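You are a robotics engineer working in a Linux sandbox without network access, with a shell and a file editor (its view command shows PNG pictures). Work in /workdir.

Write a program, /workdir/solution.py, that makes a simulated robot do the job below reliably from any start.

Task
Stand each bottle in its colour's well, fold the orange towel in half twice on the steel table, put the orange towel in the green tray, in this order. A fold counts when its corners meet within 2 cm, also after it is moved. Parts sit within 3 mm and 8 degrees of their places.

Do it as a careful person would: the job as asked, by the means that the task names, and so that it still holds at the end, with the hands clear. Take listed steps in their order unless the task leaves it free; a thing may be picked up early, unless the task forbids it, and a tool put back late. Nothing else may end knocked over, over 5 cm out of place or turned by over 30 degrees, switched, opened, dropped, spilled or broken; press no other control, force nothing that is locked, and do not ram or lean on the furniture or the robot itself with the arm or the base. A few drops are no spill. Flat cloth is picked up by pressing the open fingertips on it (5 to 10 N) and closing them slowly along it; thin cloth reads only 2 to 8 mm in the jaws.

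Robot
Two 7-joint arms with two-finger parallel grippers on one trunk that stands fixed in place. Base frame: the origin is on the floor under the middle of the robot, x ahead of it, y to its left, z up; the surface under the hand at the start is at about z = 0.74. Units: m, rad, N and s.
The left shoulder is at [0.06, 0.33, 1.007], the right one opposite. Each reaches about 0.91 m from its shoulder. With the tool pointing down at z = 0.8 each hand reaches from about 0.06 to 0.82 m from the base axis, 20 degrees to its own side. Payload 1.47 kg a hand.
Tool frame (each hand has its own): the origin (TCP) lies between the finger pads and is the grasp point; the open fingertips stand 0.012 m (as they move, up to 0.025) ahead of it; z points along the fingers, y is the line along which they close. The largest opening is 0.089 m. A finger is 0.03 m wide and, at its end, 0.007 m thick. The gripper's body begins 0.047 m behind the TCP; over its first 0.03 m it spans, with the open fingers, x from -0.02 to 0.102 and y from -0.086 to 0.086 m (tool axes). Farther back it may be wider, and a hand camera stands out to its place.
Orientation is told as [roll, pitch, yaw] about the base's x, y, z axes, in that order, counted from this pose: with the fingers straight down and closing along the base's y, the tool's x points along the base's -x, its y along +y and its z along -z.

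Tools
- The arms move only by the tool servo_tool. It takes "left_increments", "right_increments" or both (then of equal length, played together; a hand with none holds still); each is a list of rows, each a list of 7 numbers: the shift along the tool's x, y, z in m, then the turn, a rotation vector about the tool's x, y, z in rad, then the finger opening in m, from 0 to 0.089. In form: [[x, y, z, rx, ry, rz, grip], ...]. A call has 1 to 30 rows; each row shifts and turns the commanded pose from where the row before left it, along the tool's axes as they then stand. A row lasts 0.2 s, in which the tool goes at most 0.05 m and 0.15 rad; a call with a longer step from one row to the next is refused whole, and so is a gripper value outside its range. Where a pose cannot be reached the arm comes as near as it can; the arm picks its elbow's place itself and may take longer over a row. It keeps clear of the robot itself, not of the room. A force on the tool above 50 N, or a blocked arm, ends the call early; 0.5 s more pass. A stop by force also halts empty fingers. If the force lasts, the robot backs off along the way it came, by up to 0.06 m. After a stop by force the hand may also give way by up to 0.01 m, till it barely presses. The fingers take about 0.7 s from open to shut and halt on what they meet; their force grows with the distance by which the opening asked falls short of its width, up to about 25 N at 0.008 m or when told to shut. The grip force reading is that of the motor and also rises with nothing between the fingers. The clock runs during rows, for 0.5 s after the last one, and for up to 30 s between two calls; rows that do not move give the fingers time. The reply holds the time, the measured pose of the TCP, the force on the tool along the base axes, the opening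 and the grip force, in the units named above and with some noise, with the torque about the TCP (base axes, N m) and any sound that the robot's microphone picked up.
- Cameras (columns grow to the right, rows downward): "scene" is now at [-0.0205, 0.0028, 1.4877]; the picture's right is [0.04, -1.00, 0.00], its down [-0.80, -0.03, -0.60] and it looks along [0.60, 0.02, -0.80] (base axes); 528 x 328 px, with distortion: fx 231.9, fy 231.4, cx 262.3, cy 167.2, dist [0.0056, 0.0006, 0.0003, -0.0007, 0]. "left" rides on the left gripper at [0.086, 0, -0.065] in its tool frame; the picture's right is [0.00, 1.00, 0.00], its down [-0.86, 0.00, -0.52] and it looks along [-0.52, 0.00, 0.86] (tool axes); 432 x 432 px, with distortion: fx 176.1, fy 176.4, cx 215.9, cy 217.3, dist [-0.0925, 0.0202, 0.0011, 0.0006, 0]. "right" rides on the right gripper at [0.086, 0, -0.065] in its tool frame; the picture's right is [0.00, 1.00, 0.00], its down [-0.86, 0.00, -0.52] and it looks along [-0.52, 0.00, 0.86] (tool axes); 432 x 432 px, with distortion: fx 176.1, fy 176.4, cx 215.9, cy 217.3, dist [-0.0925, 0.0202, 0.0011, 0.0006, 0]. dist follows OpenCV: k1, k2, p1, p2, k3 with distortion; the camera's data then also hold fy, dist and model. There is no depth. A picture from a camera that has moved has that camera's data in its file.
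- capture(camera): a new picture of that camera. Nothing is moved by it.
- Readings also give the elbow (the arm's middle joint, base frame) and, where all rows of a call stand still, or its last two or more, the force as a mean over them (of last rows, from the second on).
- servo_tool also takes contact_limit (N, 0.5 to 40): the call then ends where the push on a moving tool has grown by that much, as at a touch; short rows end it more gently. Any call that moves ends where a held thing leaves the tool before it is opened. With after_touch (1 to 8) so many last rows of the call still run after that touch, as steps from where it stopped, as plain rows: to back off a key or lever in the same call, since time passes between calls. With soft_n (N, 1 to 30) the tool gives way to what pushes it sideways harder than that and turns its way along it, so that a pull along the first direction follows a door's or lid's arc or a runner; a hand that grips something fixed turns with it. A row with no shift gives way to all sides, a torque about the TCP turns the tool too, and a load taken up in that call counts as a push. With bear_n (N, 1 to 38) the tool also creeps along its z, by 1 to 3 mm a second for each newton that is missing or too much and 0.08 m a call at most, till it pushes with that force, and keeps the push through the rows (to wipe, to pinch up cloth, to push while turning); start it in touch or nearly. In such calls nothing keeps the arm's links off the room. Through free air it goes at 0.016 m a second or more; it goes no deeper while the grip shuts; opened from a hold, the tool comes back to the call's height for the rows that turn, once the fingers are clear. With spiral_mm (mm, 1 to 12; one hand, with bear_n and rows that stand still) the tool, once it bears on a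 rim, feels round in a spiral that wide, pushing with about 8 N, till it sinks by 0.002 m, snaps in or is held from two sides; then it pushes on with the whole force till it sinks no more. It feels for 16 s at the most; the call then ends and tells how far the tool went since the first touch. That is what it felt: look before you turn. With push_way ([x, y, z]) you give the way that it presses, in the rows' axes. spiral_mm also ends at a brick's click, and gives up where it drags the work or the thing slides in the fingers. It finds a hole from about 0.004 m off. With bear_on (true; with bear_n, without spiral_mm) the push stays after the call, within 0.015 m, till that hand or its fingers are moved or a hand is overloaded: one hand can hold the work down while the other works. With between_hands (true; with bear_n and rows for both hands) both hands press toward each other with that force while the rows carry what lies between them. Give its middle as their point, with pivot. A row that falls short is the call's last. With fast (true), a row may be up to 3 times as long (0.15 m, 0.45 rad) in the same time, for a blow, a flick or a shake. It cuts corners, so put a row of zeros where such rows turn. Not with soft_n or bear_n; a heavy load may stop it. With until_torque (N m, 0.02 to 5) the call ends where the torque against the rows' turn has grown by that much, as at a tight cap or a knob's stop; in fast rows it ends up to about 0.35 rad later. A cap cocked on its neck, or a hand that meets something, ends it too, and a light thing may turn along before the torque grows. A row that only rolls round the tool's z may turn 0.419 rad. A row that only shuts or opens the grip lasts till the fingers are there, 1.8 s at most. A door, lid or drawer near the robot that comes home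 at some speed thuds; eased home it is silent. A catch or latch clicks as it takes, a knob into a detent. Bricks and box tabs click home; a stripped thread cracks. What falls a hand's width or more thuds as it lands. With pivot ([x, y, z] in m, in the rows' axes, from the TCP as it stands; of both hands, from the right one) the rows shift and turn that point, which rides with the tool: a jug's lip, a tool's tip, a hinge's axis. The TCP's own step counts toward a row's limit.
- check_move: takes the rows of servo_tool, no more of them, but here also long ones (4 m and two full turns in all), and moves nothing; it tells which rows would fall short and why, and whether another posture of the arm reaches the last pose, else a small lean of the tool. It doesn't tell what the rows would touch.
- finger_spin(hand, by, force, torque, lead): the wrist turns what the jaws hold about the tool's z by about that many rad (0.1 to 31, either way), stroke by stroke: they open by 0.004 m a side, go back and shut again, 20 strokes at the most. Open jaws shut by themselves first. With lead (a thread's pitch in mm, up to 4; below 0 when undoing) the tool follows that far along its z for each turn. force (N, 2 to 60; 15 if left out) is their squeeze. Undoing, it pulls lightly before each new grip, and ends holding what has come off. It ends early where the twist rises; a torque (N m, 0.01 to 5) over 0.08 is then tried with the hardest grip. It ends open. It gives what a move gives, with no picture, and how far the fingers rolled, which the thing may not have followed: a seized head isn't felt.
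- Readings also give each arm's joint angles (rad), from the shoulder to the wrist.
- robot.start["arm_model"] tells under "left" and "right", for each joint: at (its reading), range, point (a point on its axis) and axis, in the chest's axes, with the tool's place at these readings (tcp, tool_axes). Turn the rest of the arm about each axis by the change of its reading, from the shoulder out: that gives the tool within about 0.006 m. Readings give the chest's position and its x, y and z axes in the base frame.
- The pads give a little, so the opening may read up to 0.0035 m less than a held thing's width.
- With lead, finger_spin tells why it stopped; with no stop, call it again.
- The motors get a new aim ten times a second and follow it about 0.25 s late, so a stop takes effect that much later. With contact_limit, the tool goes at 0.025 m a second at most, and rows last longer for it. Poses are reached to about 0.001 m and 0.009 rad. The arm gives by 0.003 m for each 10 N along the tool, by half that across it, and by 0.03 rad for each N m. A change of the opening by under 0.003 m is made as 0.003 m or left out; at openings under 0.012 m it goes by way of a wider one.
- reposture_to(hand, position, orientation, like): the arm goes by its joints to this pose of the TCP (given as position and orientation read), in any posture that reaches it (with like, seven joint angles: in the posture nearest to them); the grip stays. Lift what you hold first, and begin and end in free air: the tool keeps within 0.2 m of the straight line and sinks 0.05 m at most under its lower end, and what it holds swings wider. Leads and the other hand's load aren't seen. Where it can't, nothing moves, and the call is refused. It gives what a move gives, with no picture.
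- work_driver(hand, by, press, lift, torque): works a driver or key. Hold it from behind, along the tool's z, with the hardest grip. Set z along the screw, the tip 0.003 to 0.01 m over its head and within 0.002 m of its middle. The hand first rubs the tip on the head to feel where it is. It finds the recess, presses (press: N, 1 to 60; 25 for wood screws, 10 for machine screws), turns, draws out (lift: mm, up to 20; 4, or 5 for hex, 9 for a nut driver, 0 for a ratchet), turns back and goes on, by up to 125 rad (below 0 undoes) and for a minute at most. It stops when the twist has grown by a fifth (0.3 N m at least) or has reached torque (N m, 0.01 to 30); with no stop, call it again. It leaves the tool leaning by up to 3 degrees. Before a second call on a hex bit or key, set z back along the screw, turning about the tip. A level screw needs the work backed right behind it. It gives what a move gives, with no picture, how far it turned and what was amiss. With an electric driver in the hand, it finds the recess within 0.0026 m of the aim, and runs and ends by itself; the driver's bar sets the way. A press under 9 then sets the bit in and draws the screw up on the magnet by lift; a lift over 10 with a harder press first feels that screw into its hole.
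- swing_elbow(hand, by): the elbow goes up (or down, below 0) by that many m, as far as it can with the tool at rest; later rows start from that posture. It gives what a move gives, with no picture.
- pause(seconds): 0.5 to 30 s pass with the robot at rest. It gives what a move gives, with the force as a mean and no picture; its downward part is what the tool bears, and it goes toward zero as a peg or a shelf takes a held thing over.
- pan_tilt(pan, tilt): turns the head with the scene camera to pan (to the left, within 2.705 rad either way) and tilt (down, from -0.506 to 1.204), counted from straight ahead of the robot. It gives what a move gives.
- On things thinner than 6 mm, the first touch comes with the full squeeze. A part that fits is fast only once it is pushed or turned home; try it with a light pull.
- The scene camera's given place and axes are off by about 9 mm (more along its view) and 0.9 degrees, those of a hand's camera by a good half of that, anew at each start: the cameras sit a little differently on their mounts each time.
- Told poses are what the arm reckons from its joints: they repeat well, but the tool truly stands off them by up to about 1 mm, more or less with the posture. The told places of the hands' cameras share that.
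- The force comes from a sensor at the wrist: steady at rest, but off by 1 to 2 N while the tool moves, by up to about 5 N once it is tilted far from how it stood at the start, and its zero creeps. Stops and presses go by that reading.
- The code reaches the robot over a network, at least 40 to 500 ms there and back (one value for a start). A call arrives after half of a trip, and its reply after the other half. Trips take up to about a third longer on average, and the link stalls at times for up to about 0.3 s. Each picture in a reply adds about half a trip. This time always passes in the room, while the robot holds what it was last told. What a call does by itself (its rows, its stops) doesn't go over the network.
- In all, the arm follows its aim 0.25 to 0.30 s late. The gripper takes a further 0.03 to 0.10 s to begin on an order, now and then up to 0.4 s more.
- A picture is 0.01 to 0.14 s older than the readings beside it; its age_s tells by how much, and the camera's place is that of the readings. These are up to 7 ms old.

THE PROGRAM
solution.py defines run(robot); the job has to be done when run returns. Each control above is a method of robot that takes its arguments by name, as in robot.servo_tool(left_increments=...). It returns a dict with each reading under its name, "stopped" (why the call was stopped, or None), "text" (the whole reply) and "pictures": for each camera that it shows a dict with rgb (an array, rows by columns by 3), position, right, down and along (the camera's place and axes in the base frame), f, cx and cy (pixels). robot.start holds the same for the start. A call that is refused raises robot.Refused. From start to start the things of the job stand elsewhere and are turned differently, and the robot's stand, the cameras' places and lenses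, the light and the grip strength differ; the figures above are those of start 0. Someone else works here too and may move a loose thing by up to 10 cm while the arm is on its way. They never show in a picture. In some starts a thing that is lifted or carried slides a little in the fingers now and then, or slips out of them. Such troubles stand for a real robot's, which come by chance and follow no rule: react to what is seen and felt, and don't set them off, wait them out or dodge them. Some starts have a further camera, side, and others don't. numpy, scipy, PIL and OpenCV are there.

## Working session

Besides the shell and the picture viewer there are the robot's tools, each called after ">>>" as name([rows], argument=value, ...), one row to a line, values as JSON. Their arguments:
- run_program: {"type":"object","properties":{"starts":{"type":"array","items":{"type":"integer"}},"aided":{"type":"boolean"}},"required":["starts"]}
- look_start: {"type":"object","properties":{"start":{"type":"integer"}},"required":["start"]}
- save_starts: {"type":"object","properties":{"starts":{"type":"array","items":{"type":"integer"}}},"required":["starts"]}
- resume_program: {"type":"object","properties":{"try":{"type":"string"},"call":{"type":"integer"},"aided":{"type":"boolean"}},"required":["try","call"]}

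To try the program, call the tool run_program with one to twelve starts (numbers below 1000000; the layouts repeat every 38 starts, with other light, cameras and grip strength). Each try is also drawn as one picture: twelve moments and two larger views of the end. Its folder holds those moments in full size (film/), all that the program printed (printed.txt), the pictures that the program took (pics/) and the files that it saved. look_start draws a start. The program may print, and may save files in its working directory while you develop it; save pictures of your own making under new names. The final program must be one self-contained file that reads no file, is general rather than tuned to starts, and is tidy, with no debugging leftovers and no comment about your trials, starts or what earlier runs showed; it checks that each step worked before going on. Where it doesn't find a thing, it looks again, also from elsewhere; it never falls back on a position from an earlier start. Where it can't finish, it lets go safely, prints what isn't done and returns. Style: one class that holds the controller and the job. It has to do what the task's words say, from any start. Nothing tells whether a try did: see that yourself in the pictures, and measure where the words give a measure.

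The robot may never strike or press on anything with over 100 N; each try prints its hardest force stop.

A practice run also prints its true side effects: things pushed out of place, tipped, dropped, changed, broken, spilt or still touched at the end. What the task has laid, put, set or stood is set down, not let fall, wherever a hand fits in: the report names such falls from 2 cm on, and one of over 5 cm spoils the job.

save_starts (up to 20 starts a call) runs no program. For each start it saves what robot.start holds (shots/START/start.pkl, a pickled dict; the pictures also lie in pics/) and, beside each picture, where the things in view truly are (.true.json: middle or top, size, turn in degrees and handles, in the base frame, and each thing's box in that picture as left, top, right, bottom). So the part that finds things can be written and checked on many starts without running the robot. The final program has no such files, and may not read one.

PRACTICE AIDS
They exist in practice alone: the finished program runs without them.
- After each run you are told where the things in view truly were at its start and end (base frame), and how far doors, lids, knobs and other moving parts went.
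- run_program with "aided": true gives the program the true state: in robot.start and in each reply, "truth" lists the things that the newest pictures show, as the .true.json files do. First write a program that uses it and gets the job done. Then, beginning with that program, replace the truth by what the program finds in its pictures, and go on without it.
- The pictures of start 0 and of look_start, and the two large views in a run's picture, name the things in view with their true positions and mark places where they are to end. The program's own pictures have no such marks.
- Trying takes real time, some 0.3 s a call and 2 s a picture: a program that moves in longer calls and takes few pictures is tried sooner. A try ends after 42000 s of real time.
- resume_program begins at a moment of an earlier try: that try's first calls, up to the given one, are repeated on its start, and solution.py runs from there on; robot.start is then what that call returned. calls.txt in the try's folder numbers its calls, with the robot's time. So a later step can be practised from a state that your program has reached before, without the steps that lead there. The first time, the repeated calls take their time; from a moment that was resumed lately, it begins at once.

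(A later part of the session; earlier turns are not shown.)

```bash
cd /workdir && wc -l src/*.py dev/*.py && cat src/a_head.py src/b_cam.py
```

```text
   200 src/a_head.py
   194 src/b_cam.py
   127 src/c_bottle.py
    55 src/d_cloth.py
   175 src/e_ctrl.py
   328 src/f_bottles.py
   297 src/g_towel.py
    30 dev/base0.py
    88 dev/base1.py
    18 dev/brief.py
    30 dev/cloth1.py
    84 dev/cloth2.py
    30 dev/cloth3.py
    44 dev/cloth4.py
    10 dev/corn.py
    40 dev/exp.py
    47 dev/exp18.py
    17 dev/geo.py
     3 dev/keys.py
     1 dev/keys37.py
    17 dev/kin.py
     6 dev/layouts.py
    14 dev/lib.py
   115 dev/mock.py
    10 dev/mont.py
    14 dev/moved.py
    27 dev/plan.py
    19 dev/show.py
    10 dev/sp.py
    29 dev/stats.py
    14 dev/t1.py
    15 dev/t10.py
    16 dev/t11.py
    16 dev/t12.py
    19 dev/t13.py
     9 dev/t14.py
    13 dev/t15.py
    13 dev/t16.py
    11 dev/t17.py
    16 dev/t18.py
     6 dev/t2.py
    44 dev/t3.py
    23 dev/t4.py
    34 dev/t5.py
    10 dev/t6.py
    11 dev/t7.py
    21 dev/t8.py
    13 dev/t9.py
     1 dev/trays.py
     6 dev/truth.py
    37 dev/wrap.py
    14 dev/z.py
  2441 total
"""Stand seven bottles in their wells, fold the towel twice and lay it in the tray."""
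from types import SimpleNamespace

import cv2
import numpy as np
from scipy.ndimage import gaussian_filter1d, map_coordinates, maximum_filter
from scipy.optimize import least_squares
from scipy.spatial.transform import Rotation

UP = np.array([0.0, 0.0, 1.0])
AHEAD = np.array([1.0, 0.0, 0.0])
LEFT = np.array([0.0, 1.0, 0.0])
TABLE = 0.74

# The bottles, in the order of their wells from left to right.
NAMES = ("red", "yellow", "blue", "green", "white", "purple", "pink")
RADIUS = np.array([0.032, 0.027, 0.040, 0.022, 0.035, 0.025, 0.030]) / 2
HEIGHT = np.array([0.089, 0.079, 0.069, 0.094, 0.074, 0.084, 0.064])
WHITE = NAMES.index("white")
LABEL = 0.027                   # the height at which a label begins
CAP = 0.9 * RADIUS - 0.0008     # the radius of each cap
# Hue in degrees, the spread of that hue, and the least saturation.
HUES = {"red": (0, 9, 0.30), "yellow": (49, 13, 0.30), "blue": (220, 20, 0.25), "green": (124, 22, 0.22),
        "purple": (272, 22, 0.22), "pink": (-20, 11, 0.22), "towel": (21, 11, 0.40), "tray": (93, 24, 0.08)}

# The rack: the height of its top, the pitch of the wells, the width of the ring round each.
RACK_TOP = TABLE + 0.0303
PITCH = 0.055
RING = 0.0071
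WELL_DEPTH = 0.026
# How far the table reaches from the middle well toward the robot, and to each side.
TABLE_FRONT, TABLE_SIDE = 0.39, 0.62

TOWEL = np.array([0.28, 0.42])
HANG = 0.153                    # how far the twice folded towel hangs below the fingertips
TRAY = np.array([0.28, 0.22])
TRAY_FLOOR, TRAY_RIM = TABLE + 0.004, TABLE + 0.03

# How a hand can hold a standing bottle: its lean, and how far the TCP is below the bottle's top.
GRIPS = ((0.0, 0.015), (0.25, 0.015), (0.45, 0.015), (0.6, 0.015), (0.25, 0.006), (0.45, 0.006), (0.6, 0.006))
OPEN = 0.089
LOOK_DOWN = 0.54                # the lean at which a hand's camera looks straight down
CARRY = TABLE + 0.115           # a carried bottle's foot, or a fingertip, clears every bottle at this height

CAMERA = np.array([0.086, 0.0, -0.065])
DOWNWARD = np.diag([-1.0, 1.0, -1.0])
HANDS = ("left", "right")
PARK = {"left": np.array([0.36, 0.46, 1.02]), "right": np.array([0.40, -0.42, 1.02])}
SHOULDER = {"left": np.array([0.06, 0.33, 1.007]), "right": np.array([0.06, -0.33, 1.007])}


# ---------------------------------------------------------------- geometry

def unit(v):
    return v / np.linalg.norm(v)


def at(p, z):
    return np.array([p[0], p[1], z])


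def level(angle):
    return np.array([np.cos(angle), np.sin(angle), 0.0])


def bearing(v):
    return np.arctan2(v[1], v[0])


def wrap(angle, period=2 * np.pi):
    return (angle + period / 2) % period - period / 2


def turn(vector):
    return cv2.Rodrigues(np.asarray(vector, float))[0]


def turn_vector(matrix):
    return Rotation.from_matrix(matrix).as_rotvec()


def tool(head, lean=0.0):
    """Tool axes with the camera toward `head` and the fingers leaning that way by `lean`."""
    c, s = np.cos(lean), np.sin(lean)
    return turn(UP * head) @ np.array([[c, 0, s], [0, -1, 0], [s, 0, -c]])


def tilted(axes, way, angle):
    """The same axes, tilted so that the fingers point toward the level direction `way`."""
    return turn(np.cross(way, UP) * angle) @ axes


def tip_reach(width):
    """How far the fingertips stand ahead of the TCP."""
    return np.interp(width, [0, 0.02, 0.04, 0.06, 0.089], [0.025, 0.0245, 0.023, 0.020, 0.012])


def grid(*axes):
    return np.stack(np.meshgrid(*axes, indexing="ij"), -1)


def ramp(value, low, high):
    return np.clip((value - low) / (high - low), 0, 1)


def circle(count):
    angles = np.linspace(0, 2 * np.pi, count, endpoint=False)
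    return np.c_[np.cos(angles), np.sin(angles), 0 * angles]


def other(hand):
    return HANDS[hand == "left"]


def tips_at(point, axes):
    """The pose of a shut hand whose fingertips are at `point`."""
    return point - axes[:, 2] * 0.024, axes


def inner_tip_at(point, axes, outward, roll, width, reach=None):
    """The pose, rolled about the level axes' x, that has the pad edge of the finger opposite `outward` at `point`."""
    rolled = tilted(axes, -outward, roll)
    across = outward * np.cos(roll) - UP * np.sin(roll)
    return point + across * width / 2 - rolled[:, 2] * (tip_reach(width) if reach is None else reach), rolled


def row(start, goal, width):
    """The servo_tool row that leads from one pose to another."""
    return [*map(float, (goal[0] - start[0]) @ start[1]), *map(float, turn_vector(start[1].T @ goal[1])), float(width)]


def still(width, count=1):
    return [[0.0] * 6 + [float(width)]] * count


def swing_between(hand, start, goal):
    """Split a change of pose into a swing about the vertical that keeps the wrist in range, and the rest."""
    sides = [bearing(place - SHOULDER[hand]) for place, _ in (start, goal)]
    heads = [bearing(axes[:, 1]) + np.pi / 2 for _, axes in (start, goal)]
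    swing = wrap(heads[1] - sides[1]) - wrap(heads[0] - sides[0]) + wrap(sides[1] - sides[0])
    return swing, turn_vector(start[1].T @ turn(-UP * swing) @ goal[1])


# ---------------------------------------------------------------- the arm and the room it needs

def forward(arm, joints):
    """The tool's place and axes, and each joint's point and axis, in the chest's frame."""
    rotation, shift, points, axes = np.eye(3), np.zeros(3), [], []
    for point, axis, angle in zip(np.array(arm["point"]), np.array(arm["axis"]), joints - arm["at"]):
        points.append(rotation @ point + shift)
        axes.append(rotation @ axis)
        step = turn(unit(axis) * angle)
        shift, rotation = shift + rotation @ (point - step @ point), rotation @ step
    return rotation @ arm["tcp"] + shift, rotation @ np.array(arm["tool_axes"]).T, np.array(points), np.array(axes)


def inverse(arm, hand, place, axes):
    """Joint angles, elbow up, for a pose in the chest's frame; None if it is out of reach."""
    mirror = 1 if hand == "right" else -1
    side = bearing(place - arm["point"][0])
    joints = np.array([mirror * side, 0.2, 0, 1.9, 0, 1.0, -mirror * wrap(bearing(axes[:, 1]) + np.pi / 2 - side)])
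    low, high = np.array(arm["range"]).T
    for _ in range(40):
        tcp, rotation, points, hinges = forward(arm, joints)
        error = np.r_[place - tcp, 0.3 * cv2.Rodrigues(axes @ rotation.T)[0].ravel(), -0.03 * joints[2]]
        if abs(error).max() < 2e-4:
            break
        jacobian = np.vstack([np.cross(hinges, tcp - points).T, 0.3 * hinges.T, 0.03 * np.eye(7)[2]])
        change = np.linalg.solve(jacobian.T @ jacobian + 1e-4 * np.eye(7), jacobian.T @ error)
        joints = np.clip(joints + change * min(1, 0.4 / (abs(change).max() + 1e-9)), low + 0.1, high - 0.1)
    return joints if np.linalg.norm(error[:6]) < 0.002 else None


def hand_boxes(width):
    """Boxes round the fingers, the palm, the camera and the wrist, in tool axes: (box, low or high, xyz)."""
    tip, boxes = tip_reach(width), []
    for front, back, thick, wide in ((0, 0.02, 0.010, 0.016), (0.02, 0.036, 0.013, 0.016),
                                     (0.036, 0.047, 0.023, 0.018), (0.047, 0.08, 0.038, 0.02)):
        boxes += [[[-wide, y, tip - back], [wide, y + thick, tip - front]] for y in (width / 2, -width / 2 - thick)]
    return np.array(boxes + [[[-0.04, -0.065, -0.16], [0.04, 0.065, -0.05]],
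                             [[0.0, -0.04, -0.11], [0.104, 0.04, -0.047]],
                             [[-0.05, -0.05, -0.28], [0.05, 0.05, -0.16]]])


def box_corners(boxes):
    return np.array([grid(*box.T).reshape(-1, 3) for box in boxes]).reshape(-1, 3)


def box_distance(points, low, high):
    """The distance of points from a box; below zero inside it."""
    beyond = np.maximum(low - points, points - high)
    return np.linalg.norm(np.maximum(beyond, 0), axis=-1) + np.minimum(beyond.max(-1), 0)


def bottle_surface(k, foot, axis):
    side = unit(np.cross(axis, AHEAD if axis[2] > 0.7 else UP))
    ring = circle(10)[:, :2] @ np.array([side, np.cross(axis, side)]) * RADIUS[k]
    body = [foot + axis * t + ring for t in np.linspace(0, HEIGHT[k] - 0.016, 7)]
    return np.vstack(body + [foot + axis * HEIGHT[k] + share * ring for share in (0.3, 0.82)])


# ---------------------------------------------------------------- pictures

def new_view(picture, hand, pose, width):
    return SimpleNamespace(
        hand=hand, pose=pose, width=width, rgb=picture["rgb"].astype(np.float32), masks={}, hsv=None,
        told_at=np.array(picture["position"], float),
        told_axes=np.array([picture["right"], picture["down"], picture["along"]], float).T,
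        lens=np.array([[picture["f"], 0, picture["cx"]], [0, picture.get("fy", picture["f"]), picture["cy"]], [0, 0, 1]]),
        dist=np.array(picture.get("dist", np.zeros(5)), float))


def mounted(view, error):
    """Correct the camera's told place and axes by its mounting error: a shift and a turn in its own axes."""
    view.at = view.told_at + view.told_axes @ error[:3]
    view.axes = view.told_axes @ turn(error[3:])
    return view


def project(view, points):
    local = (points - view.at) @ view.axes
    depth = np.maximum(local[..., 2], 1e-3)
    x, y = local[..., 0] / depth, local[..., 1] / depth
    k1, k2, p1, p2 = view.dist[:4]
    r = np.minimum(x * x + y * y, 9.0)
    gain = 1 + k1 * r + k2 * r * r
    u = x * gain + 2 * p1 * x * y + p2 * (r + 2 * x * x)
    v = y * gain + 2 * p2 * x * y + p1 * (r + 2 * y * y)
    return np.clip(np.stack([u, v], -1) * view.lens.diagonal()[:2] + view.lens[:2, 2], -2e3, 2e3)


def on_plane(view, pixels, z):
    """Where the rays through these pixels meet the level plane at height z."""
    flat = cv2.undistortPointsIter(np.asarray(pixels, float).reshape(-1, 1, 2), view.lens, view.dist,
                                   None, None, (cv2.TERM_CRITERIA_COUNT, 12, 0)).reshape(-1, 2)
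    rays = np.c_[flat, np.ones(len(flat))] @ view.axes.T
    return view.at + rays * (z - view.at[2]) / np.minimum(rays[:, 2:], -1e-3)


def sample(image, pixels, outside=0.0):
    return map_coordinates(image, [pixels[..., 1], pixels[..., 0]], order=1, cval=outside)


def balance(view):
    """Take out the colour cast and the exposure, with the steel table as grey; mark what the hand hides."""
    rows, columns = view.rgb.shape[:2]
    place, axes = view.pose
    view.clear = np.ones((rows, columns), np.float32)
    palm = np.array([[0.02, -0.1, -0.07], [0.042, 0.1, -0.05]])
    for box in [*hand_boxes(view.width)[:8], palm]:
        points = grid(*np.linspace(*box, 5).T).reshape(-1, 3)
        hull = cv2.convexHull(project(view, place + points @ axes.T).astype(np.int32))
        cv2.fillConvexPoly(view.clear, hull, 0)
    view.clear = cv2.erode(view.clear, np.ones((5, 5)))
    pixels = grid(np.arange(0, columns, 4), np.arange(0, rows, 4)).reshape(-1, 2)
    spots, colours = on_plane(view, pixels, TABLE), view.rgb[pixels[:, 1], pixels[:, 0]] + 1
    grey = ((view.clear[pixels[:, 1], pixels[:, 0]] > 0) & (colours.max(1) < 1.5 * colours.min(1))
            & (colours.max(1) < 235) & (colours.min(1) > 35))
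    steel = grey & (abs(spots[:, 0] - 0.62) < 0.25) & (abs(spots[:, 1]) < 0.6)
    colours = colours[steel] if steel.sum() > 100 else colours[grey] if grey.sum() > 100 else np.full((1, 3), 128.0)
    gain = np.median(colours / colours.mean(1, keepdims=True), 0) * np.median(colours.mean(1))
    view.rgb = (view.rgb / gain).astype(np.float32)
    view.hsv = cv2.cvtColor(cv2.GaussianBlur(view.rgb, (0, 0), 0.6) + 0.03, cv2.COLOR_RGB2HSV)
    view.value = view.rgb.max(2)
    return view


def mask(view, name):
    """How well each pixel shows this colour, from 0 to 1."""
    if name not in view.masks:
        hue, saturation, value = np.moveaxis(view.hsv, 2, 0)
        if name == "white":
            match = ramp(value, 0.75, 1.25) * ramp(saturation, 0.35, 0.2)
        elif name == "paper":
            match = ramp(value, 1.15, 1.45) * ramp(saturation, 0.35, 0.2)
        elif name == "tinted":
            match = ramp(saturation, 0.2, 0.4)
        elif name == "dark":
            match = ramp(value, 0.9, 0.45) * ramp(saturation, 0.45, 0.3)
        else:
            centre, spread, least = HUES[name]
            match = (ramp(abs(wrap(hue - centre, 360)), 1.4 * spread, 0.7 * spread)
                     * ramp(saturation, 0.6 * least, 1.4 * least) * ramp(value, 0.12, 0.25))
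        view.masks[name] = (match * view.clear).astype(np.float32)
    return view.masks[name]


def steps(profiles, offsets):
    """The offset and the strength of the steepest fall along each profile."""
    slope = -gaussian_filter1d(profiles, 2, axis=-1, order=1, mode="nearest")
    whole = np.isfinite(slope).all(-1)
    slope = np.nan_to_num(slope)
    best = slope[..., 1:-1].argmax(-1)[..., None] + 1
    a, b, c = (np.take_along_axis(slope, best + i, -1)[..., 0] for i in (-1, 0, 1))
    part = np.clip(0.5 * (a - c) / np.minimum(a - 2 * b + c, -1e-9), -1, 1)
    return offsets[best[..., 0]] + part * (offsets[1] - offsets[0]), b * whole * (b >= a) * (b >= c)


def robust_solve(matrix, values, scale, weights=1.0):
    """Linear least squares that gives little weight to outliers; returns the solution and the residuals."""
    residual = np.zeros(len(values))
    for width in scale * np.array([8, 8, 4, 2, 1, 1, 1]):
        w = weights / np.sqrt(1 + (residual / width) ** 2)
        solution = np.linalg.lstsq(matrix * w[:, None], values * w, rcond=None)[0]
        residual = values - matrix @ solution
    return solution, residual


# ---------------------------------------------------------------- the rack

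def wells_of(rack):
    """The middles of the seven wells; the rack is (x, y, z, yaw) of its middle well."""
    return rack[:3] + np.outer(3 - np.arange(7), level(rack[3] + np.pi / 2)) * PITCH


def find_rack(views):
    """Match the row of coloured rings on the rack's top; returns the rack and how many rings support it."""
    step = 0.002
    plane = grid(np.arange(0.5, 1.0, step), np.arange(-0.5, 0.45, step), [RACK_TOP])[:, :, 0]
    distance = np.hypot(*np.moveaxis(grid(*[np.arange(-18, 19) * step] * 2), -1, 0))
    pixels = [project(view, plane) for view in views]
    answers = {}
    for k in set(range(7)) - {WHITE}:
        ring = abs(distance - RADIUS[k] - 0.004) < 0.003
        hole, beyond = distance < RADIUS[k] - 0.002, abs(distance - RADIUS[k] - 0.0125) < 0.002
        kernel = ring / ring.sum() - hole / hole.sum() - beyond / beyond.sum()
        seen = [cv2.filter2D(sample(mask(view, NAMES[k]), uv), -1, kernel) for view, uv in zip(views, pixels)]
        answers[k] = maximum_filter(np.clip(np.max(seen, 0), 0, 0.5), 4)
    best = (-1.0,)
    for yaw in np.radians([0, -3, 3, -6, 6]):
        shifts = np.round(wells_of(np.array([0, 0, 0, yaw]))[:, :2] / step).astype(int)
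        rings = np.array([np.roll(answer, -shifts[k], (0, 1)) for k, answer in answers.items()])
        total = cv2.GaussianBlur(rings.sum(0), (0, 0), 1.0) * (1 - abs(yaw))
        i, j = np.unravel_index(total.argmax(), total.shape)
        if total[i, j] > best[0]:
            best = (total[i, j], np.r_[plane[i, j], yaw], int((rings[:, i, j] > 0.12).sum()))
    return best[1:]


def fit_ring(view, centre, k, spans=(0.005, 0.003, 0.002), least=34):
    """Fit the outer edge of ring k near `centre`; returns its middle, or None if too little of it shows."""
    outward, radius = circle(48), RADIUS[k] + RING
    for span in spans:
        offsets = np.arange(-span, span + 1e-9, 0.00025)
        pixels = project(view, centre + outward[:, None] * (radius + offsets)[:, None])
        found, strength = steps(sample(view.value, pixels, np.nan), offsets)
        good = (strength > 0.012) & (sample(view.clear, pixels).min(1) > 0.5)
        if good.sum() < least:
            return None
        solution, residual = robust_solve(np.c_[outward[good, :2], np.ones(good.sum())], found[good], 0.0003)
        centre, radius = centre + at(solution, 0), radius + solution[2]
    fits = (abs(residual) < 0.0006).sum() >= least and abs(radius - RADIUS[k] - RING) < 0.002
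    return centre if fits else None


def ring_marks(view, wells):
    """The pixels of the rings' middles in this view, as (k, pixel)."""
    shifts = grid(*[np.arange(-0.02, 0.0201, 0.002)] * 2, [0.0]).reshape(-1, 1, 3)
    total = 0
    for k, well in enumerate(wells):
        for radius, sign in ((RADIUS[k] + 0.004, 1), (RADIUS[k] - 0.004, -1)):
            pixels = project(view, well + shifts + circle(12) * radius)
            total = total + sign * sample(mask(view, NAMES[k]), pixels).mean(1)
    shift = shifts[np.argmax(total), 0]
    centres = [fit_ring(view, well + shift, k) for k, well in enumerate(wells)]
    return [(k, project(view, centre)) for k, centre in enumerate(centres) if centre is not None]


def calibrate(views, rack, mounts):
    """Solve for the rack and both cameras' mounting errors from the rings in all views."""
    hands = list(mounts)
    state = np.r_[rack, np.ravel([mounts[hand] for hand in hands])]
    leeway = np.r_[0.0002, np.tile([0.005] * 3 + [0.009] * 3, len(hands))]

    def apply(state):
        for view in views:
            mounted(view, state[4:].reshape(-1, 6)[hands.index(view.hand)])
        return wells_of(state[:4])

    def misfit(state):
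        wells = apply(state)
        errors = [project(view, wells[k]) - pixel for view, k, pixel in marks]
        return np.r_[np.ravel(errors), 0.2 * np.r_[state[2] - RACK_TOP, state[4:]] / leeway]

    for _ in range(3):
        wells = apply(state)
        marks = [(view, k, pixel) for view in views for k, pixel in ring_marks(view, wells)]
        fit = least_squares(misfit, state, loss="soft_l1", f_scale=0.3, x_scale=0.001)
        state = fit.x
    apply(state)
    close = np.hypot(*fit.fun[:2 * len(marks)].reshape(-1, 2).T) < 0.7
    support = {hand: sum(ok and mark[0].hand == hand for ok, mark in zip(close, marks)) for hand in hands}
    return state[:4], dict(zip(hands, state[4:].reshape(-1, 6))), support
```

```bash
cd /workdir && cat src/c_bottle.py src/d_cloth.py
```

```text
# ---------------------------------------------------------------- the bottles

def bottle_match(view, k, feet, frames):
    """How well one view shows bottle k; each frame's rows are its axis, across it, and toward the camera."""
    r, h = RADIUS[k], HEIGHT[k]

    def seen(name, points):
        return sample(mask(view, name), project(view, feet[:, None] + np.array(points) @ frames)).mean(1)

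    def band(heights, radius=r):
        return [[t, s * radius, np.sqrt(1 - s * s) * radius] for t in heights for s in (-0.7, 0, 0.7)]

    def beside(heights, radius=r, sides=(-1, 1)):
        return [[t, s * (radius + gap), 0] for t in heights for s in sides for gap in (0.002, 0.004)]

    foot, shoulder, label = [0.003, 0.013, 0.023], [h - 0.023, h - 0.018], [0.031, h - 0.030]
    around = [beside([h - 0.008, h], 0.8 * r + 0.001, [side]) for side in (-1, 1)]
    around += [band(shoulder), [[h + 0.004, s * 0.5 * r, -0.8 * r - 0.003] for s in (-1, 0, 1)]]
    cap = seen("dark", band([h - 0.010, h - 0.005], 0.8 * r)) - np.max([seen("dark", p) for p in around], 0)
    if k == WHITE:
        body = shoulder + label + foot[1:]
        printed = np.min([seen("paper", beside(foot + label, r + 0.003, [side])) for side in (-1, 1)], 0)
        return (cap * (0.5 + 0.5 * seen("white", band(body))) * (1 - printed) + 0.3 * seen("white", band(body))
                - 0.3 * seen("white", beside(body)) - seen("tinted", band(shoulder + foot)))
    name = NAMES[k]
    return (0.3 * cap + 0.45 * seen(name, band(foot)) + 0.35 * seen(name, band(shoulder))
            - 0.15 * seen(name, band(label + [-0.004])) - 0.4 * seen(name, beside(foot + shoulder)))


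def bottle_score(views, k, feet, axes, least_weight):
    """How well bottle k, with its foot at `feet` and its axis along `axes`, explains the views; about 1 at best."""
    total, weights = 0, 0
    for view in views:
        sight = view.at - feet - axes * HEIGHT[k] / 2
        across = np.cross(sight / np.linalg.norm(sight, axis=1, keepdims=True), axes)
        sidelong = np.linalg.norm(across, axis=1)
        across /= sidelong[:, None] + 1e-9
        frames = np.stack([axes, across, np.cross(axes, across)], 1)
        ends = project(view, feet[:, None] + np.array([[0, 0, RADIUS[k]], [HEIGHT[k], 0, 0]]) @ frames)
        weight = sample(view.clear, ends).min(1) * ramp(sidelong, 0.05, 0.5)
        total, weights = total + weight * bottle_match(view, k, feet, frames), weights + weight
    return total / np.maximum(weights, least_weight)


def find_bottle(views, k, spots, lying=False, least_weight=1.6):
    """The best pose of bottle k over these spots of the table, standing or lying: (score, foot, axis)."""
    name, mark = ("dark", HEIGHT[k] - 0.006) if k == WHITE else (NAMES[k], 0.013)
    marks = spots + UP * (RADIUS[k] if lying else mark)
    marks = marks[np.max([sample(mask(view, name), project(view, marks)) for view in views], 0) > 0.3]
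    if not len(marks):
        return -1.0, None, None
    yaws = np.linspace(0, 2 * np.pi, 24, endpoint=False) if lying else [0.0]
    poses = np.c_[np.repeat(marks, len(yaws), 0), np.tile(yaws, len(marks))]

    def placed(poses):
        axes = np.c_[np.cos(poses[:, 3]), np.sin(poses[:, 3]), 0 * poses[:, 3]] if lying else UP + 0 * poses[:, :3]
        return poses[:, :3] - axes * mark, axes

    moves = grid([-1, 0, 1], [-1, 0, 1], [0], [-20, 0, 20] if lying else [0]).reshape(-1, 4)
    for step, kept in ((0.003, 12), (0.002, 6), (0.001, 3), (0.001, 1), (0.0005, 1), (0.00025, 1)):
        poses = poses[np.argsort(-bottle_score(views, k, *placed(poses), least_weight))[:kept]]
        poses = np.unique((poses[:, None] + moves * step).reshape(-1, 4).round(6), axis=0)
    scores = bottle_score(views, k, *placed(poses), least_weight)
    feet, axes = placed(poses)
    return scores.max(), feet[scores.argmax()], axes[scores.argmax()]


def edge_strength(view, points, tangents, blur):
    """How strong an edge runs along each tangent, from 0 to 1, and whether the point is in sight."""
    if blur not in view.masks:
        smooth = cv2.GaussianBlur(np.sqrt(view.rgb + 0.02), (0, 0), blur)
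        dx, dy = (cv2.Sobel(smooth, -1, *way, ksize=1) * np.hypot(blur, 1) for way in ((1, 0), (0, 1)))
        view.masks[blur] = (dx * dx).sum(2), (dx * dy).sum(2), (dy * dy).sum(2)
    pixels = project(view, points)
    a, b = np.moveaxis(project(view, points + 0.0005 * tangents) - pixels, -1, 0)
    xx, xy, yy = (sample(image, pixels) for image in view.masks[blur])
    across = (b * b * xx - 2 * a * b * xy + a * a * yy) / (a * a + b * b + 1e-12)
    strength = np.sqrt(np.maximum(2 * across - xx - yy, 0))
    return strength / (strength + 0.25), sample(view.clear, pixels)


def facing(view, feet):
    """For each standing bottle three rows: up, level toward the camera, and to the side."""
    side = np.cross(UP, view.at - feet)
    side /= np.linalg.norm(side, axis=1, keepdims=True)
    return np.stack([UP + 0 * side, np.cross(side, UP), side], 1)


def contour_score(view, k, feet, blur):
    """How well the edges of bottle k show if it stands on each of these feet; about 1 at best."""
    r, h = RADIUS[k], HEIGHT[k]
    bands = [(t, r) for t in (0.0, LABEL, h - 0.026)[:1 if k == WHITE else 3]] + [(h - 0.015, CAP[k])]
    marks = [(t, radius, angle, 1) for t, radius in bands for angle in np.linspace(-1.1, 1.1, 7)]
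    marks += [(h, CAP[k], angle, 1) for angle in np.pi + np.linspace(-1.3, 1.3, 11)]
    flanks = [(t, r) for t in np.linspace(0.004, h - 0.026, 4)] + [(h - 0.008, CAP[k]), (h - 0.004, CAP[k])]
    marks += [(t, radius, angle, 0) for t, radius in flanks for angle in (-1.4, 1.4)]
    t, radius, angle, curved = np.array(marks).T
    frames = facing(view, feet)
    points = feet[:, None] + np.c_[t, radius * np.cos(angle), radius * np.sin(angle)] @ frames
    tangents = np.c_[1 - curved, -curved * np.sin(angle), curved * np.cos(angle)] @ frames
    strength, seen = edge_strength(view, points, tangents, blur)
    return ((strength - 0.2) * seen).mean(1) / 0.4


def fit_standing(view, k, foot):
    """The place near `foot` at which the edges of standing bottle k fit best: (score, foot)."""
    feet = foot + grid(*[np.arange(-0.012, 0.0121, 0.002)] * 2, [0.0]).reshape(-1, 3)
    moves = grid([-1, 0, 1], [-1, 0, 1], [0]).reshape(-1, 3) / 1000
    for step, blur, kept in ((1, 1.5, 12), (1, 0.8, 8), (0.5, 0.8, 4), (0.5, 0.8, 2), (0.25, 0.8, 2), (0.25, 0.8, 1)):
        feet = feet[np.argsort(-contour_score(view, k, feet, blur))[:kept]]
        feet = np.unique((feet[:, None] + moves * step).reshape(-1, 3).round(6), axis=0)
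    scores = contour_score(view, k, feet, 0.8)
    return scores.max(), feet[scores.argmax()]


def seated_score(view, k, floor):
    """How well the label and the cap of bottle k show where they are if it stands on the floor of its well."""
    frame, h = facing(view, floor[None])[0], HEIGHT[k]

    def seen(name, heights, radius):
        points = [[t, radius * np.cos(angle), radius * np.sin(angle)] for t in heights for angle in (-0.6, 0, 0.6)]
        return sample(mask(view, name), project(view, floor + np.array(points) @ frame)).mean()

    cap = max(seen("dark", [h - 0.009, h - 0.004], CAP[k]), seen("dark", [h], 0.3 * CAP[k]))
    return min(seen("white", np.linspace(LABEL + 0.004, h - 0.029, 3), RADIUS[k]), cap)


# ---------------------------------------------------------------- the towel and the tray

def outline(view, name, z, rack, least=0.004):
    """The rectangle round the largest patch of this colour on the table, seen on the plane at height z.

    Its axis u points away from the robot and v to the left; `whole` tells that no part of it is out of sight.
    """
    step = 0.002
    plane = grid(rack[0] + np.arange(-0.45, 0.25, step), rack[1] + np.arange(-0.63, 0.63, step), [z])[:, :, 0]
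    pixels = project(view, plane)
    seen = sample(view.clear - (name != "towel") * mask(view, "towel"), pixels)
    patch = sample(mask(view, name), pixels) > 0.5 * np.maximum(seen, 0.5)
    patch = cv2.morphologyEx(patch.astype(np.uint8), cv2.MORPH_OPEN, np.ones((2, 2)), anchor=(1, 1))
    contours = cv2.findContours(patch, cv2.RETR_EXTERNAL, cv2.CHAIN_APPROX_NONE)[0]
    contour = max(contours, key=lambda c: cv2.contourArea(cv2.convexHull(c)), default=None)
    if contour is None or cv2.contourArea(cv2.convexHull(contour)) * step ** 2 < least:
        return None
    columns, rows = contour[:, 0].T
    border = plane[rows, columns]
    hidden = maximum_filter(seen < 0.5, 7)[rows, columns]
    angle = wrap(-np.radians(cv2.minAreaRect(contour)[2]), np.pi / 2)
    for _ in range(2):
        u, v = level(angle), level(angle + np.pi / 2)
        local = border @ np.array([u, v]).T
        low, high = np.percentile(local, [4, 96], axis=0)
        middle, size = (low + high) / 2, high - low
        local -= middle
        side = (abs(local) - size / 2).argmax(1)
        sign = np.sign(local[np.arange(len(side)), side])
        along = local[np.arange(len(side)), 1 - side] * (1 - 2 * side)
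        terms = np.c_[side == 0, side == 1, (side == 0) * sign, (side == 1) * sign, -along]
        shown = ~hidden if (~hidden).sum() > 20 else hidden
        gaps = local[np.arange(len(side)), side] - sign * size[side] / 2
        change = robust_solve(terms[shown], gaps[shown], 0.003)[0]
        centre = at((middle[0] + change[0]) * u + (middle[1] + change[1]) * v, TABLE)
        size, angle = size + 2 * change[2:4] + step, angle + change[4]
    return SimpleNamespace(centre=centre, u=level(angle), v=level(angle + np.pi / 2), size=size, border=border,
                           whole=hidden.mean() < 0.03, fill=cv2.contourArea(contour) * step ** 2 / size.prod())


def towel_edge(view, point, outward, thickness, span=0.03):
    """The point of the towel's edge on the line through `point` along `outward`; None if it isn't seen."""
    offsets = np.arange(-span, span + 1e-9, 0.0005)
    lines = at(point, TABLE + thickness) + np.outer(np.linspace(-0.012, 0.012, 7), np.cross(UP, outward))
    pixels = project(view, lines[:, None] + outward * offsets[:, None])
    orange = sample(mask(view, "towel"), pixels) > 0.5
    last = len(offsets) - 1 - orange[:, ::-1].argmax(1)
    near = abs(np.arange(len(offsets)) - last[:, None]) <= 10
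    redness = np.where(near, sample(view.rgb[..., 0] - view.rgb[..., 2], pixels), np.nan)
    half = (np.nanmax(redness, 1) + np.nanmin(redness, 1)) / 2
    found = offsets[last] + ((redness > half[:, None]).sum(1) - 10.5) * 0.0005
    good = (last > 10) & (last < len(offsets) - 11) & (np.where(near, sample(view.clear, pixels), 1).min(1) > 0.5)
    return at(point + outward * np.median(found[good]), TABLE) if good.sum() >= 3 else None
```

```bash
cd /workdir && cat src/e_ctrl.py
```

```text
class Job:
    """The controller and the job."""

    def __init__(self, robot):
        self.robot = robot
        self.state = robot.start
        self.arms = robot.start["arm_model"]
        self.chest = np.array(robot.start["chest position"], float)
        self.width = {hand: min(OPEN, robot.start[hand + "_width"]) for hand in HANDS}
        self.mounts = {hand: np.zeros(6) for hand in HANDS}
        self.rack = self.tray = self.towel = None
        self.bottles = {}       # foot and axis of each bottle that has been found
        self.seated = set()
        self.undone = ["standing the bottles in their wells", "folding the towel", "putting the towel in the tray"]

    # ------------------------------------------------------------ moving

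    def pose(self, hand):
        axes = Rotation.from_euler("xyz", self.state[hand + "_orientation"]).as_matrix() @ DOWNWARD
        return np.array(self.state[hand + "_position"], float), axes

    def play(self, rows, **options):
        """Play rows for one hand or both; returns why they were stopped, or None."""
        for first in range(0, max(map(len, rows.values())), 30):
            part = {hand: each[first:first + 30] for hand, each in rows.items()}
            self.state = self.robot.servo_tool(**{hand + "_increments": part[hand] for hand in part}, **options)
            self.width.update({hand: part[hand][-1][6] for hand in part})
            if self.state["stopped"]:
                break
        return self.state["stopped"]

    def follow(self, paths, width=None, speed=0.045, spin=0.145, rest=0, **options):
        """Lead each hand through its list of poses, in step; returns why the move was stopped, or None."""
        widths = {hand: self.width[hand] if width is None else width for hand in paths}
        now = {hand: self.pose(hand) for hand in paths}
        rows = {hand: [] for hand in paths}
        for goals in zip(*paths.values()):
            legs = [(hand, now[hand], goal, *swing_between(hand, now[hand], goal)) for hand, goal in zip(paths, goals)]
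            count = 1 + int(max(max(np.linalg.norm(goal[0] - start[0]) / speed,
                                    np.linalg.norm(UP * swing + start[1] @ tilt) / spin)
                                for _, start, goal, swing, tilt in legs))
            for hand, start, goal, swing, tilt in legs:
                for s in np.arange(1, count + 1) / count:
                    pose = start[0] + (goal[0] - start[0]) * s, turn(UP * swing * s) @ start[1] @ turn(tilt * s)
                    rows[hand].append(row(now[hand], pose, widths[hand]))
                    now[hand] = pose
        return self.play({hand: rows[hand] + still(widths[hand], rest) for hand in paths}, **options)

    def move(self, hand, *poses, **options):
        return self.follow({hand: poses}, **options)

    def is_at(self, hand, pose, within=0.008):
        place, axes = self.pose(hand)
        return np.linalg.norm(place - pose[0]) < within and np.linalg.norm(turn_vector(axes.T @ pose[1])) < 0.05

    def go(self, hand, *poses, **options):
        """Move through free air and make sure of the arrival; returns whether the hand got there."""
        if self.move(hand, *poses, **options):
            return False
        return self.is_at(hand, poses[-1]) or (not self.move(hand, poses[-1], **options) and self.is_at(hand, poses[-1]))

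    def rise(self, hand, z=CARRY + 0.04, **options):
        place, axes = self.pose(hand)
        return place[2] > z - 0.005 or not self.move(hand, (at(place, z), axes), **options)

    def fingers(self, hands, width, rest=3, **options):
        return self.play({hand: still(width, rest) for hand in hands}, **options)

    def joints_for(self, hand, pose):
        return inverse(self.arms[hand], hand, pose[0] - self.chest, pose[1])

    def reaches(self, hand, *poses, spare=0.012):
        """Whether the arm reaches all these poses without stretching out or folding up."""
        for place, axes in poses:
            wrist = place - axes[:, 2] * 0.25 - SHOULDER[hand]
            if (np.linalg.norm(wrist) > 0.76 or np.hypot(*wrist[:2]) < 0.17
                    or self.joints_for(hand, (place + unit(wrist) * spare, axes)) is None):
                return False
        return True

    def reposture(self, hand, pose):
        """Go to a pose high over the table by the joints, ending with the elbow up."""
        joints = self.joints_for(hand, pose)
        like = {} if joints is None else {"like": joints.tolist()}
        orientation = Rotation.from_matrix(pose[1] @ DOWNWARD).as_euler("xyz").tolist()
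        try:
            self.state = self.robot.reposture_to(hand=hand, position=pose[0].tolist(), orientation=orientation, **like)
        except self.robot.Refused:
            self.move(hand, pose)

    def lane(self, place):
        """The nearest place at which a hand can travel and turn well clear of the bottles and of the card behind them."""
        return np.array([min(place[0], self.rack[0] - 0.14), place[1], max(place[2], CARRY + 0.1)])

    def travel(self, hand, goal, **options):
        """Bring a hand to the lane in front of a goal; it goes by the joints, since rows let the elbow wander."""
        place, axes = self.pose(hand)
        poses = [(at(place, self.lane(place)[2]), axes), (self.lane(place), axes)]
        if np.linalg.norm(poses[1][0] - place) > 0.005 or options:
            self.move(hand, *poses, **options)
        self.reposture(hand, (self.lane(goal[0]), goal[1]))

    def park(self, hand):
        pose = PARK[hand], tool(0, 0.2)
        if not self.is_at(hand, pose, 0.02):
            self.travel(hand, pose)

    # ------------------------------------------------------------ looking

    def look(self, hand):
        picture = self.robot.capture(camera=hand)["pictures"][hand]
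        view = new_view(picture, hand, self.pose(hand), self.state[hand + "_width"])
        return balance(mounted(view, self.mounts[hand]))

    def look_from(self, hand, x, y, head=0.0, lean=LOOK_DOWN, z=1.0):
        """A picture from about this place, drawn into the range that suits the arm."""
        offset = at([x, y], 0) - at(SHOULDER[hand], 0)
        place = at(SHOULDER[hand] + unit(offset) * np.clip(np.linalg.norm(offset), 0.32, 0.66), z)
        pose = place, tool(head, lean)
        self.travel(hand, pose)
        self.move(hand, pose, width=OPEN, rest=1)
        return self.look(hand)

    def find_the_rack(self):
        views = []
        for hand, x, y in (("right", 0.42, -0.35), ("left", 0.36, 0.38)):
            self.reposture(hand, (np.array([x, y, 1.02]), tool(0, LOOK_DOWN)))
            views.append(self.look(hand))
        self.rack, rings = find_rack(views)
        for y in (0.0, -0.2, 0.15):
            if rings >= 3:
                break
            views.append(self.look_from("right", 0.5, y, z=1.06))
            self.rack, rings = find_rack(views)
        if rings < 2:
            raise RuntimeError("the rack was not found")
        self.tray = self.find_patch("tray", TRAY_RIM, TRAY, views[0])

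    def find_patch(self, name, z, size, view=None):
        """The outline of the tray or the towel, all of it in sight; the right hand looks until it has it."""
        aim = self.rack[:3] - (0.15, 0.4, 0) if name == "tray" else self.rack[:3] - (0.22, 0, 0)
        found = None
        for shift in ((0, 0), (0.03, 0.05), (-0.03, -0.1), (0.05, 0.15)):
            if view is None:
                self.park("left")
                view = self.look_from("right", aim[0] - 0.16 + shift[0], aim[1] + shift[1], z=1.05)
            patch, view = outline(view, name, z, self.rack), None
            if patch and patch.whole and (size is None or abs(patch.size - size).max() < 0.03):
                return patch
            if patch:
                aim, found = patch.centre, patch
        if found is None:
            raise RuntimeError(f"the {name} was not found")
        return found

    def calibrate_cameras(self):
        """Look at the rings from four sides with each hand, to learn how its camera sits."""
        views = []
        for _ in range(2):
            for hand in ("right", "left"):
                self.park(other(hand))
                toward = at(self.rack[:3] - SHOULDER[hand], 0)
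                way, mirror = unit(toward), 1 if hand == "left" else -1
                for back, z, spin, lean, tilt in ((0.16, 0.98, -1.6, 0.45, 0.25), (0.10, 0.99, 0, 0.7, 0),
                                                  (0.16, 0.98, 1.6, 0.1, 0.25), (0.3, 1.1, 0, LOOK_DOWN, 0)):
                    axes = tilted(tool(bearing(way) + mirror * spin, lean), way, tilt)
                    camera = at(SHOULDER[hand] + way * min(np.linalg.norm(toward) - back, 0.66), z)
                    self.move(hand, (camera - axes @ CAMERA, axes), width=OPEN, rest=1)
                    views.append(self.look(hand))
            self.rack, self.mounts, support = calibrate(views, self.rack, self.mounts)
            if min(support.values()) >= 8:
                return
        raise RuntimeError("the wells could not be made out")
```

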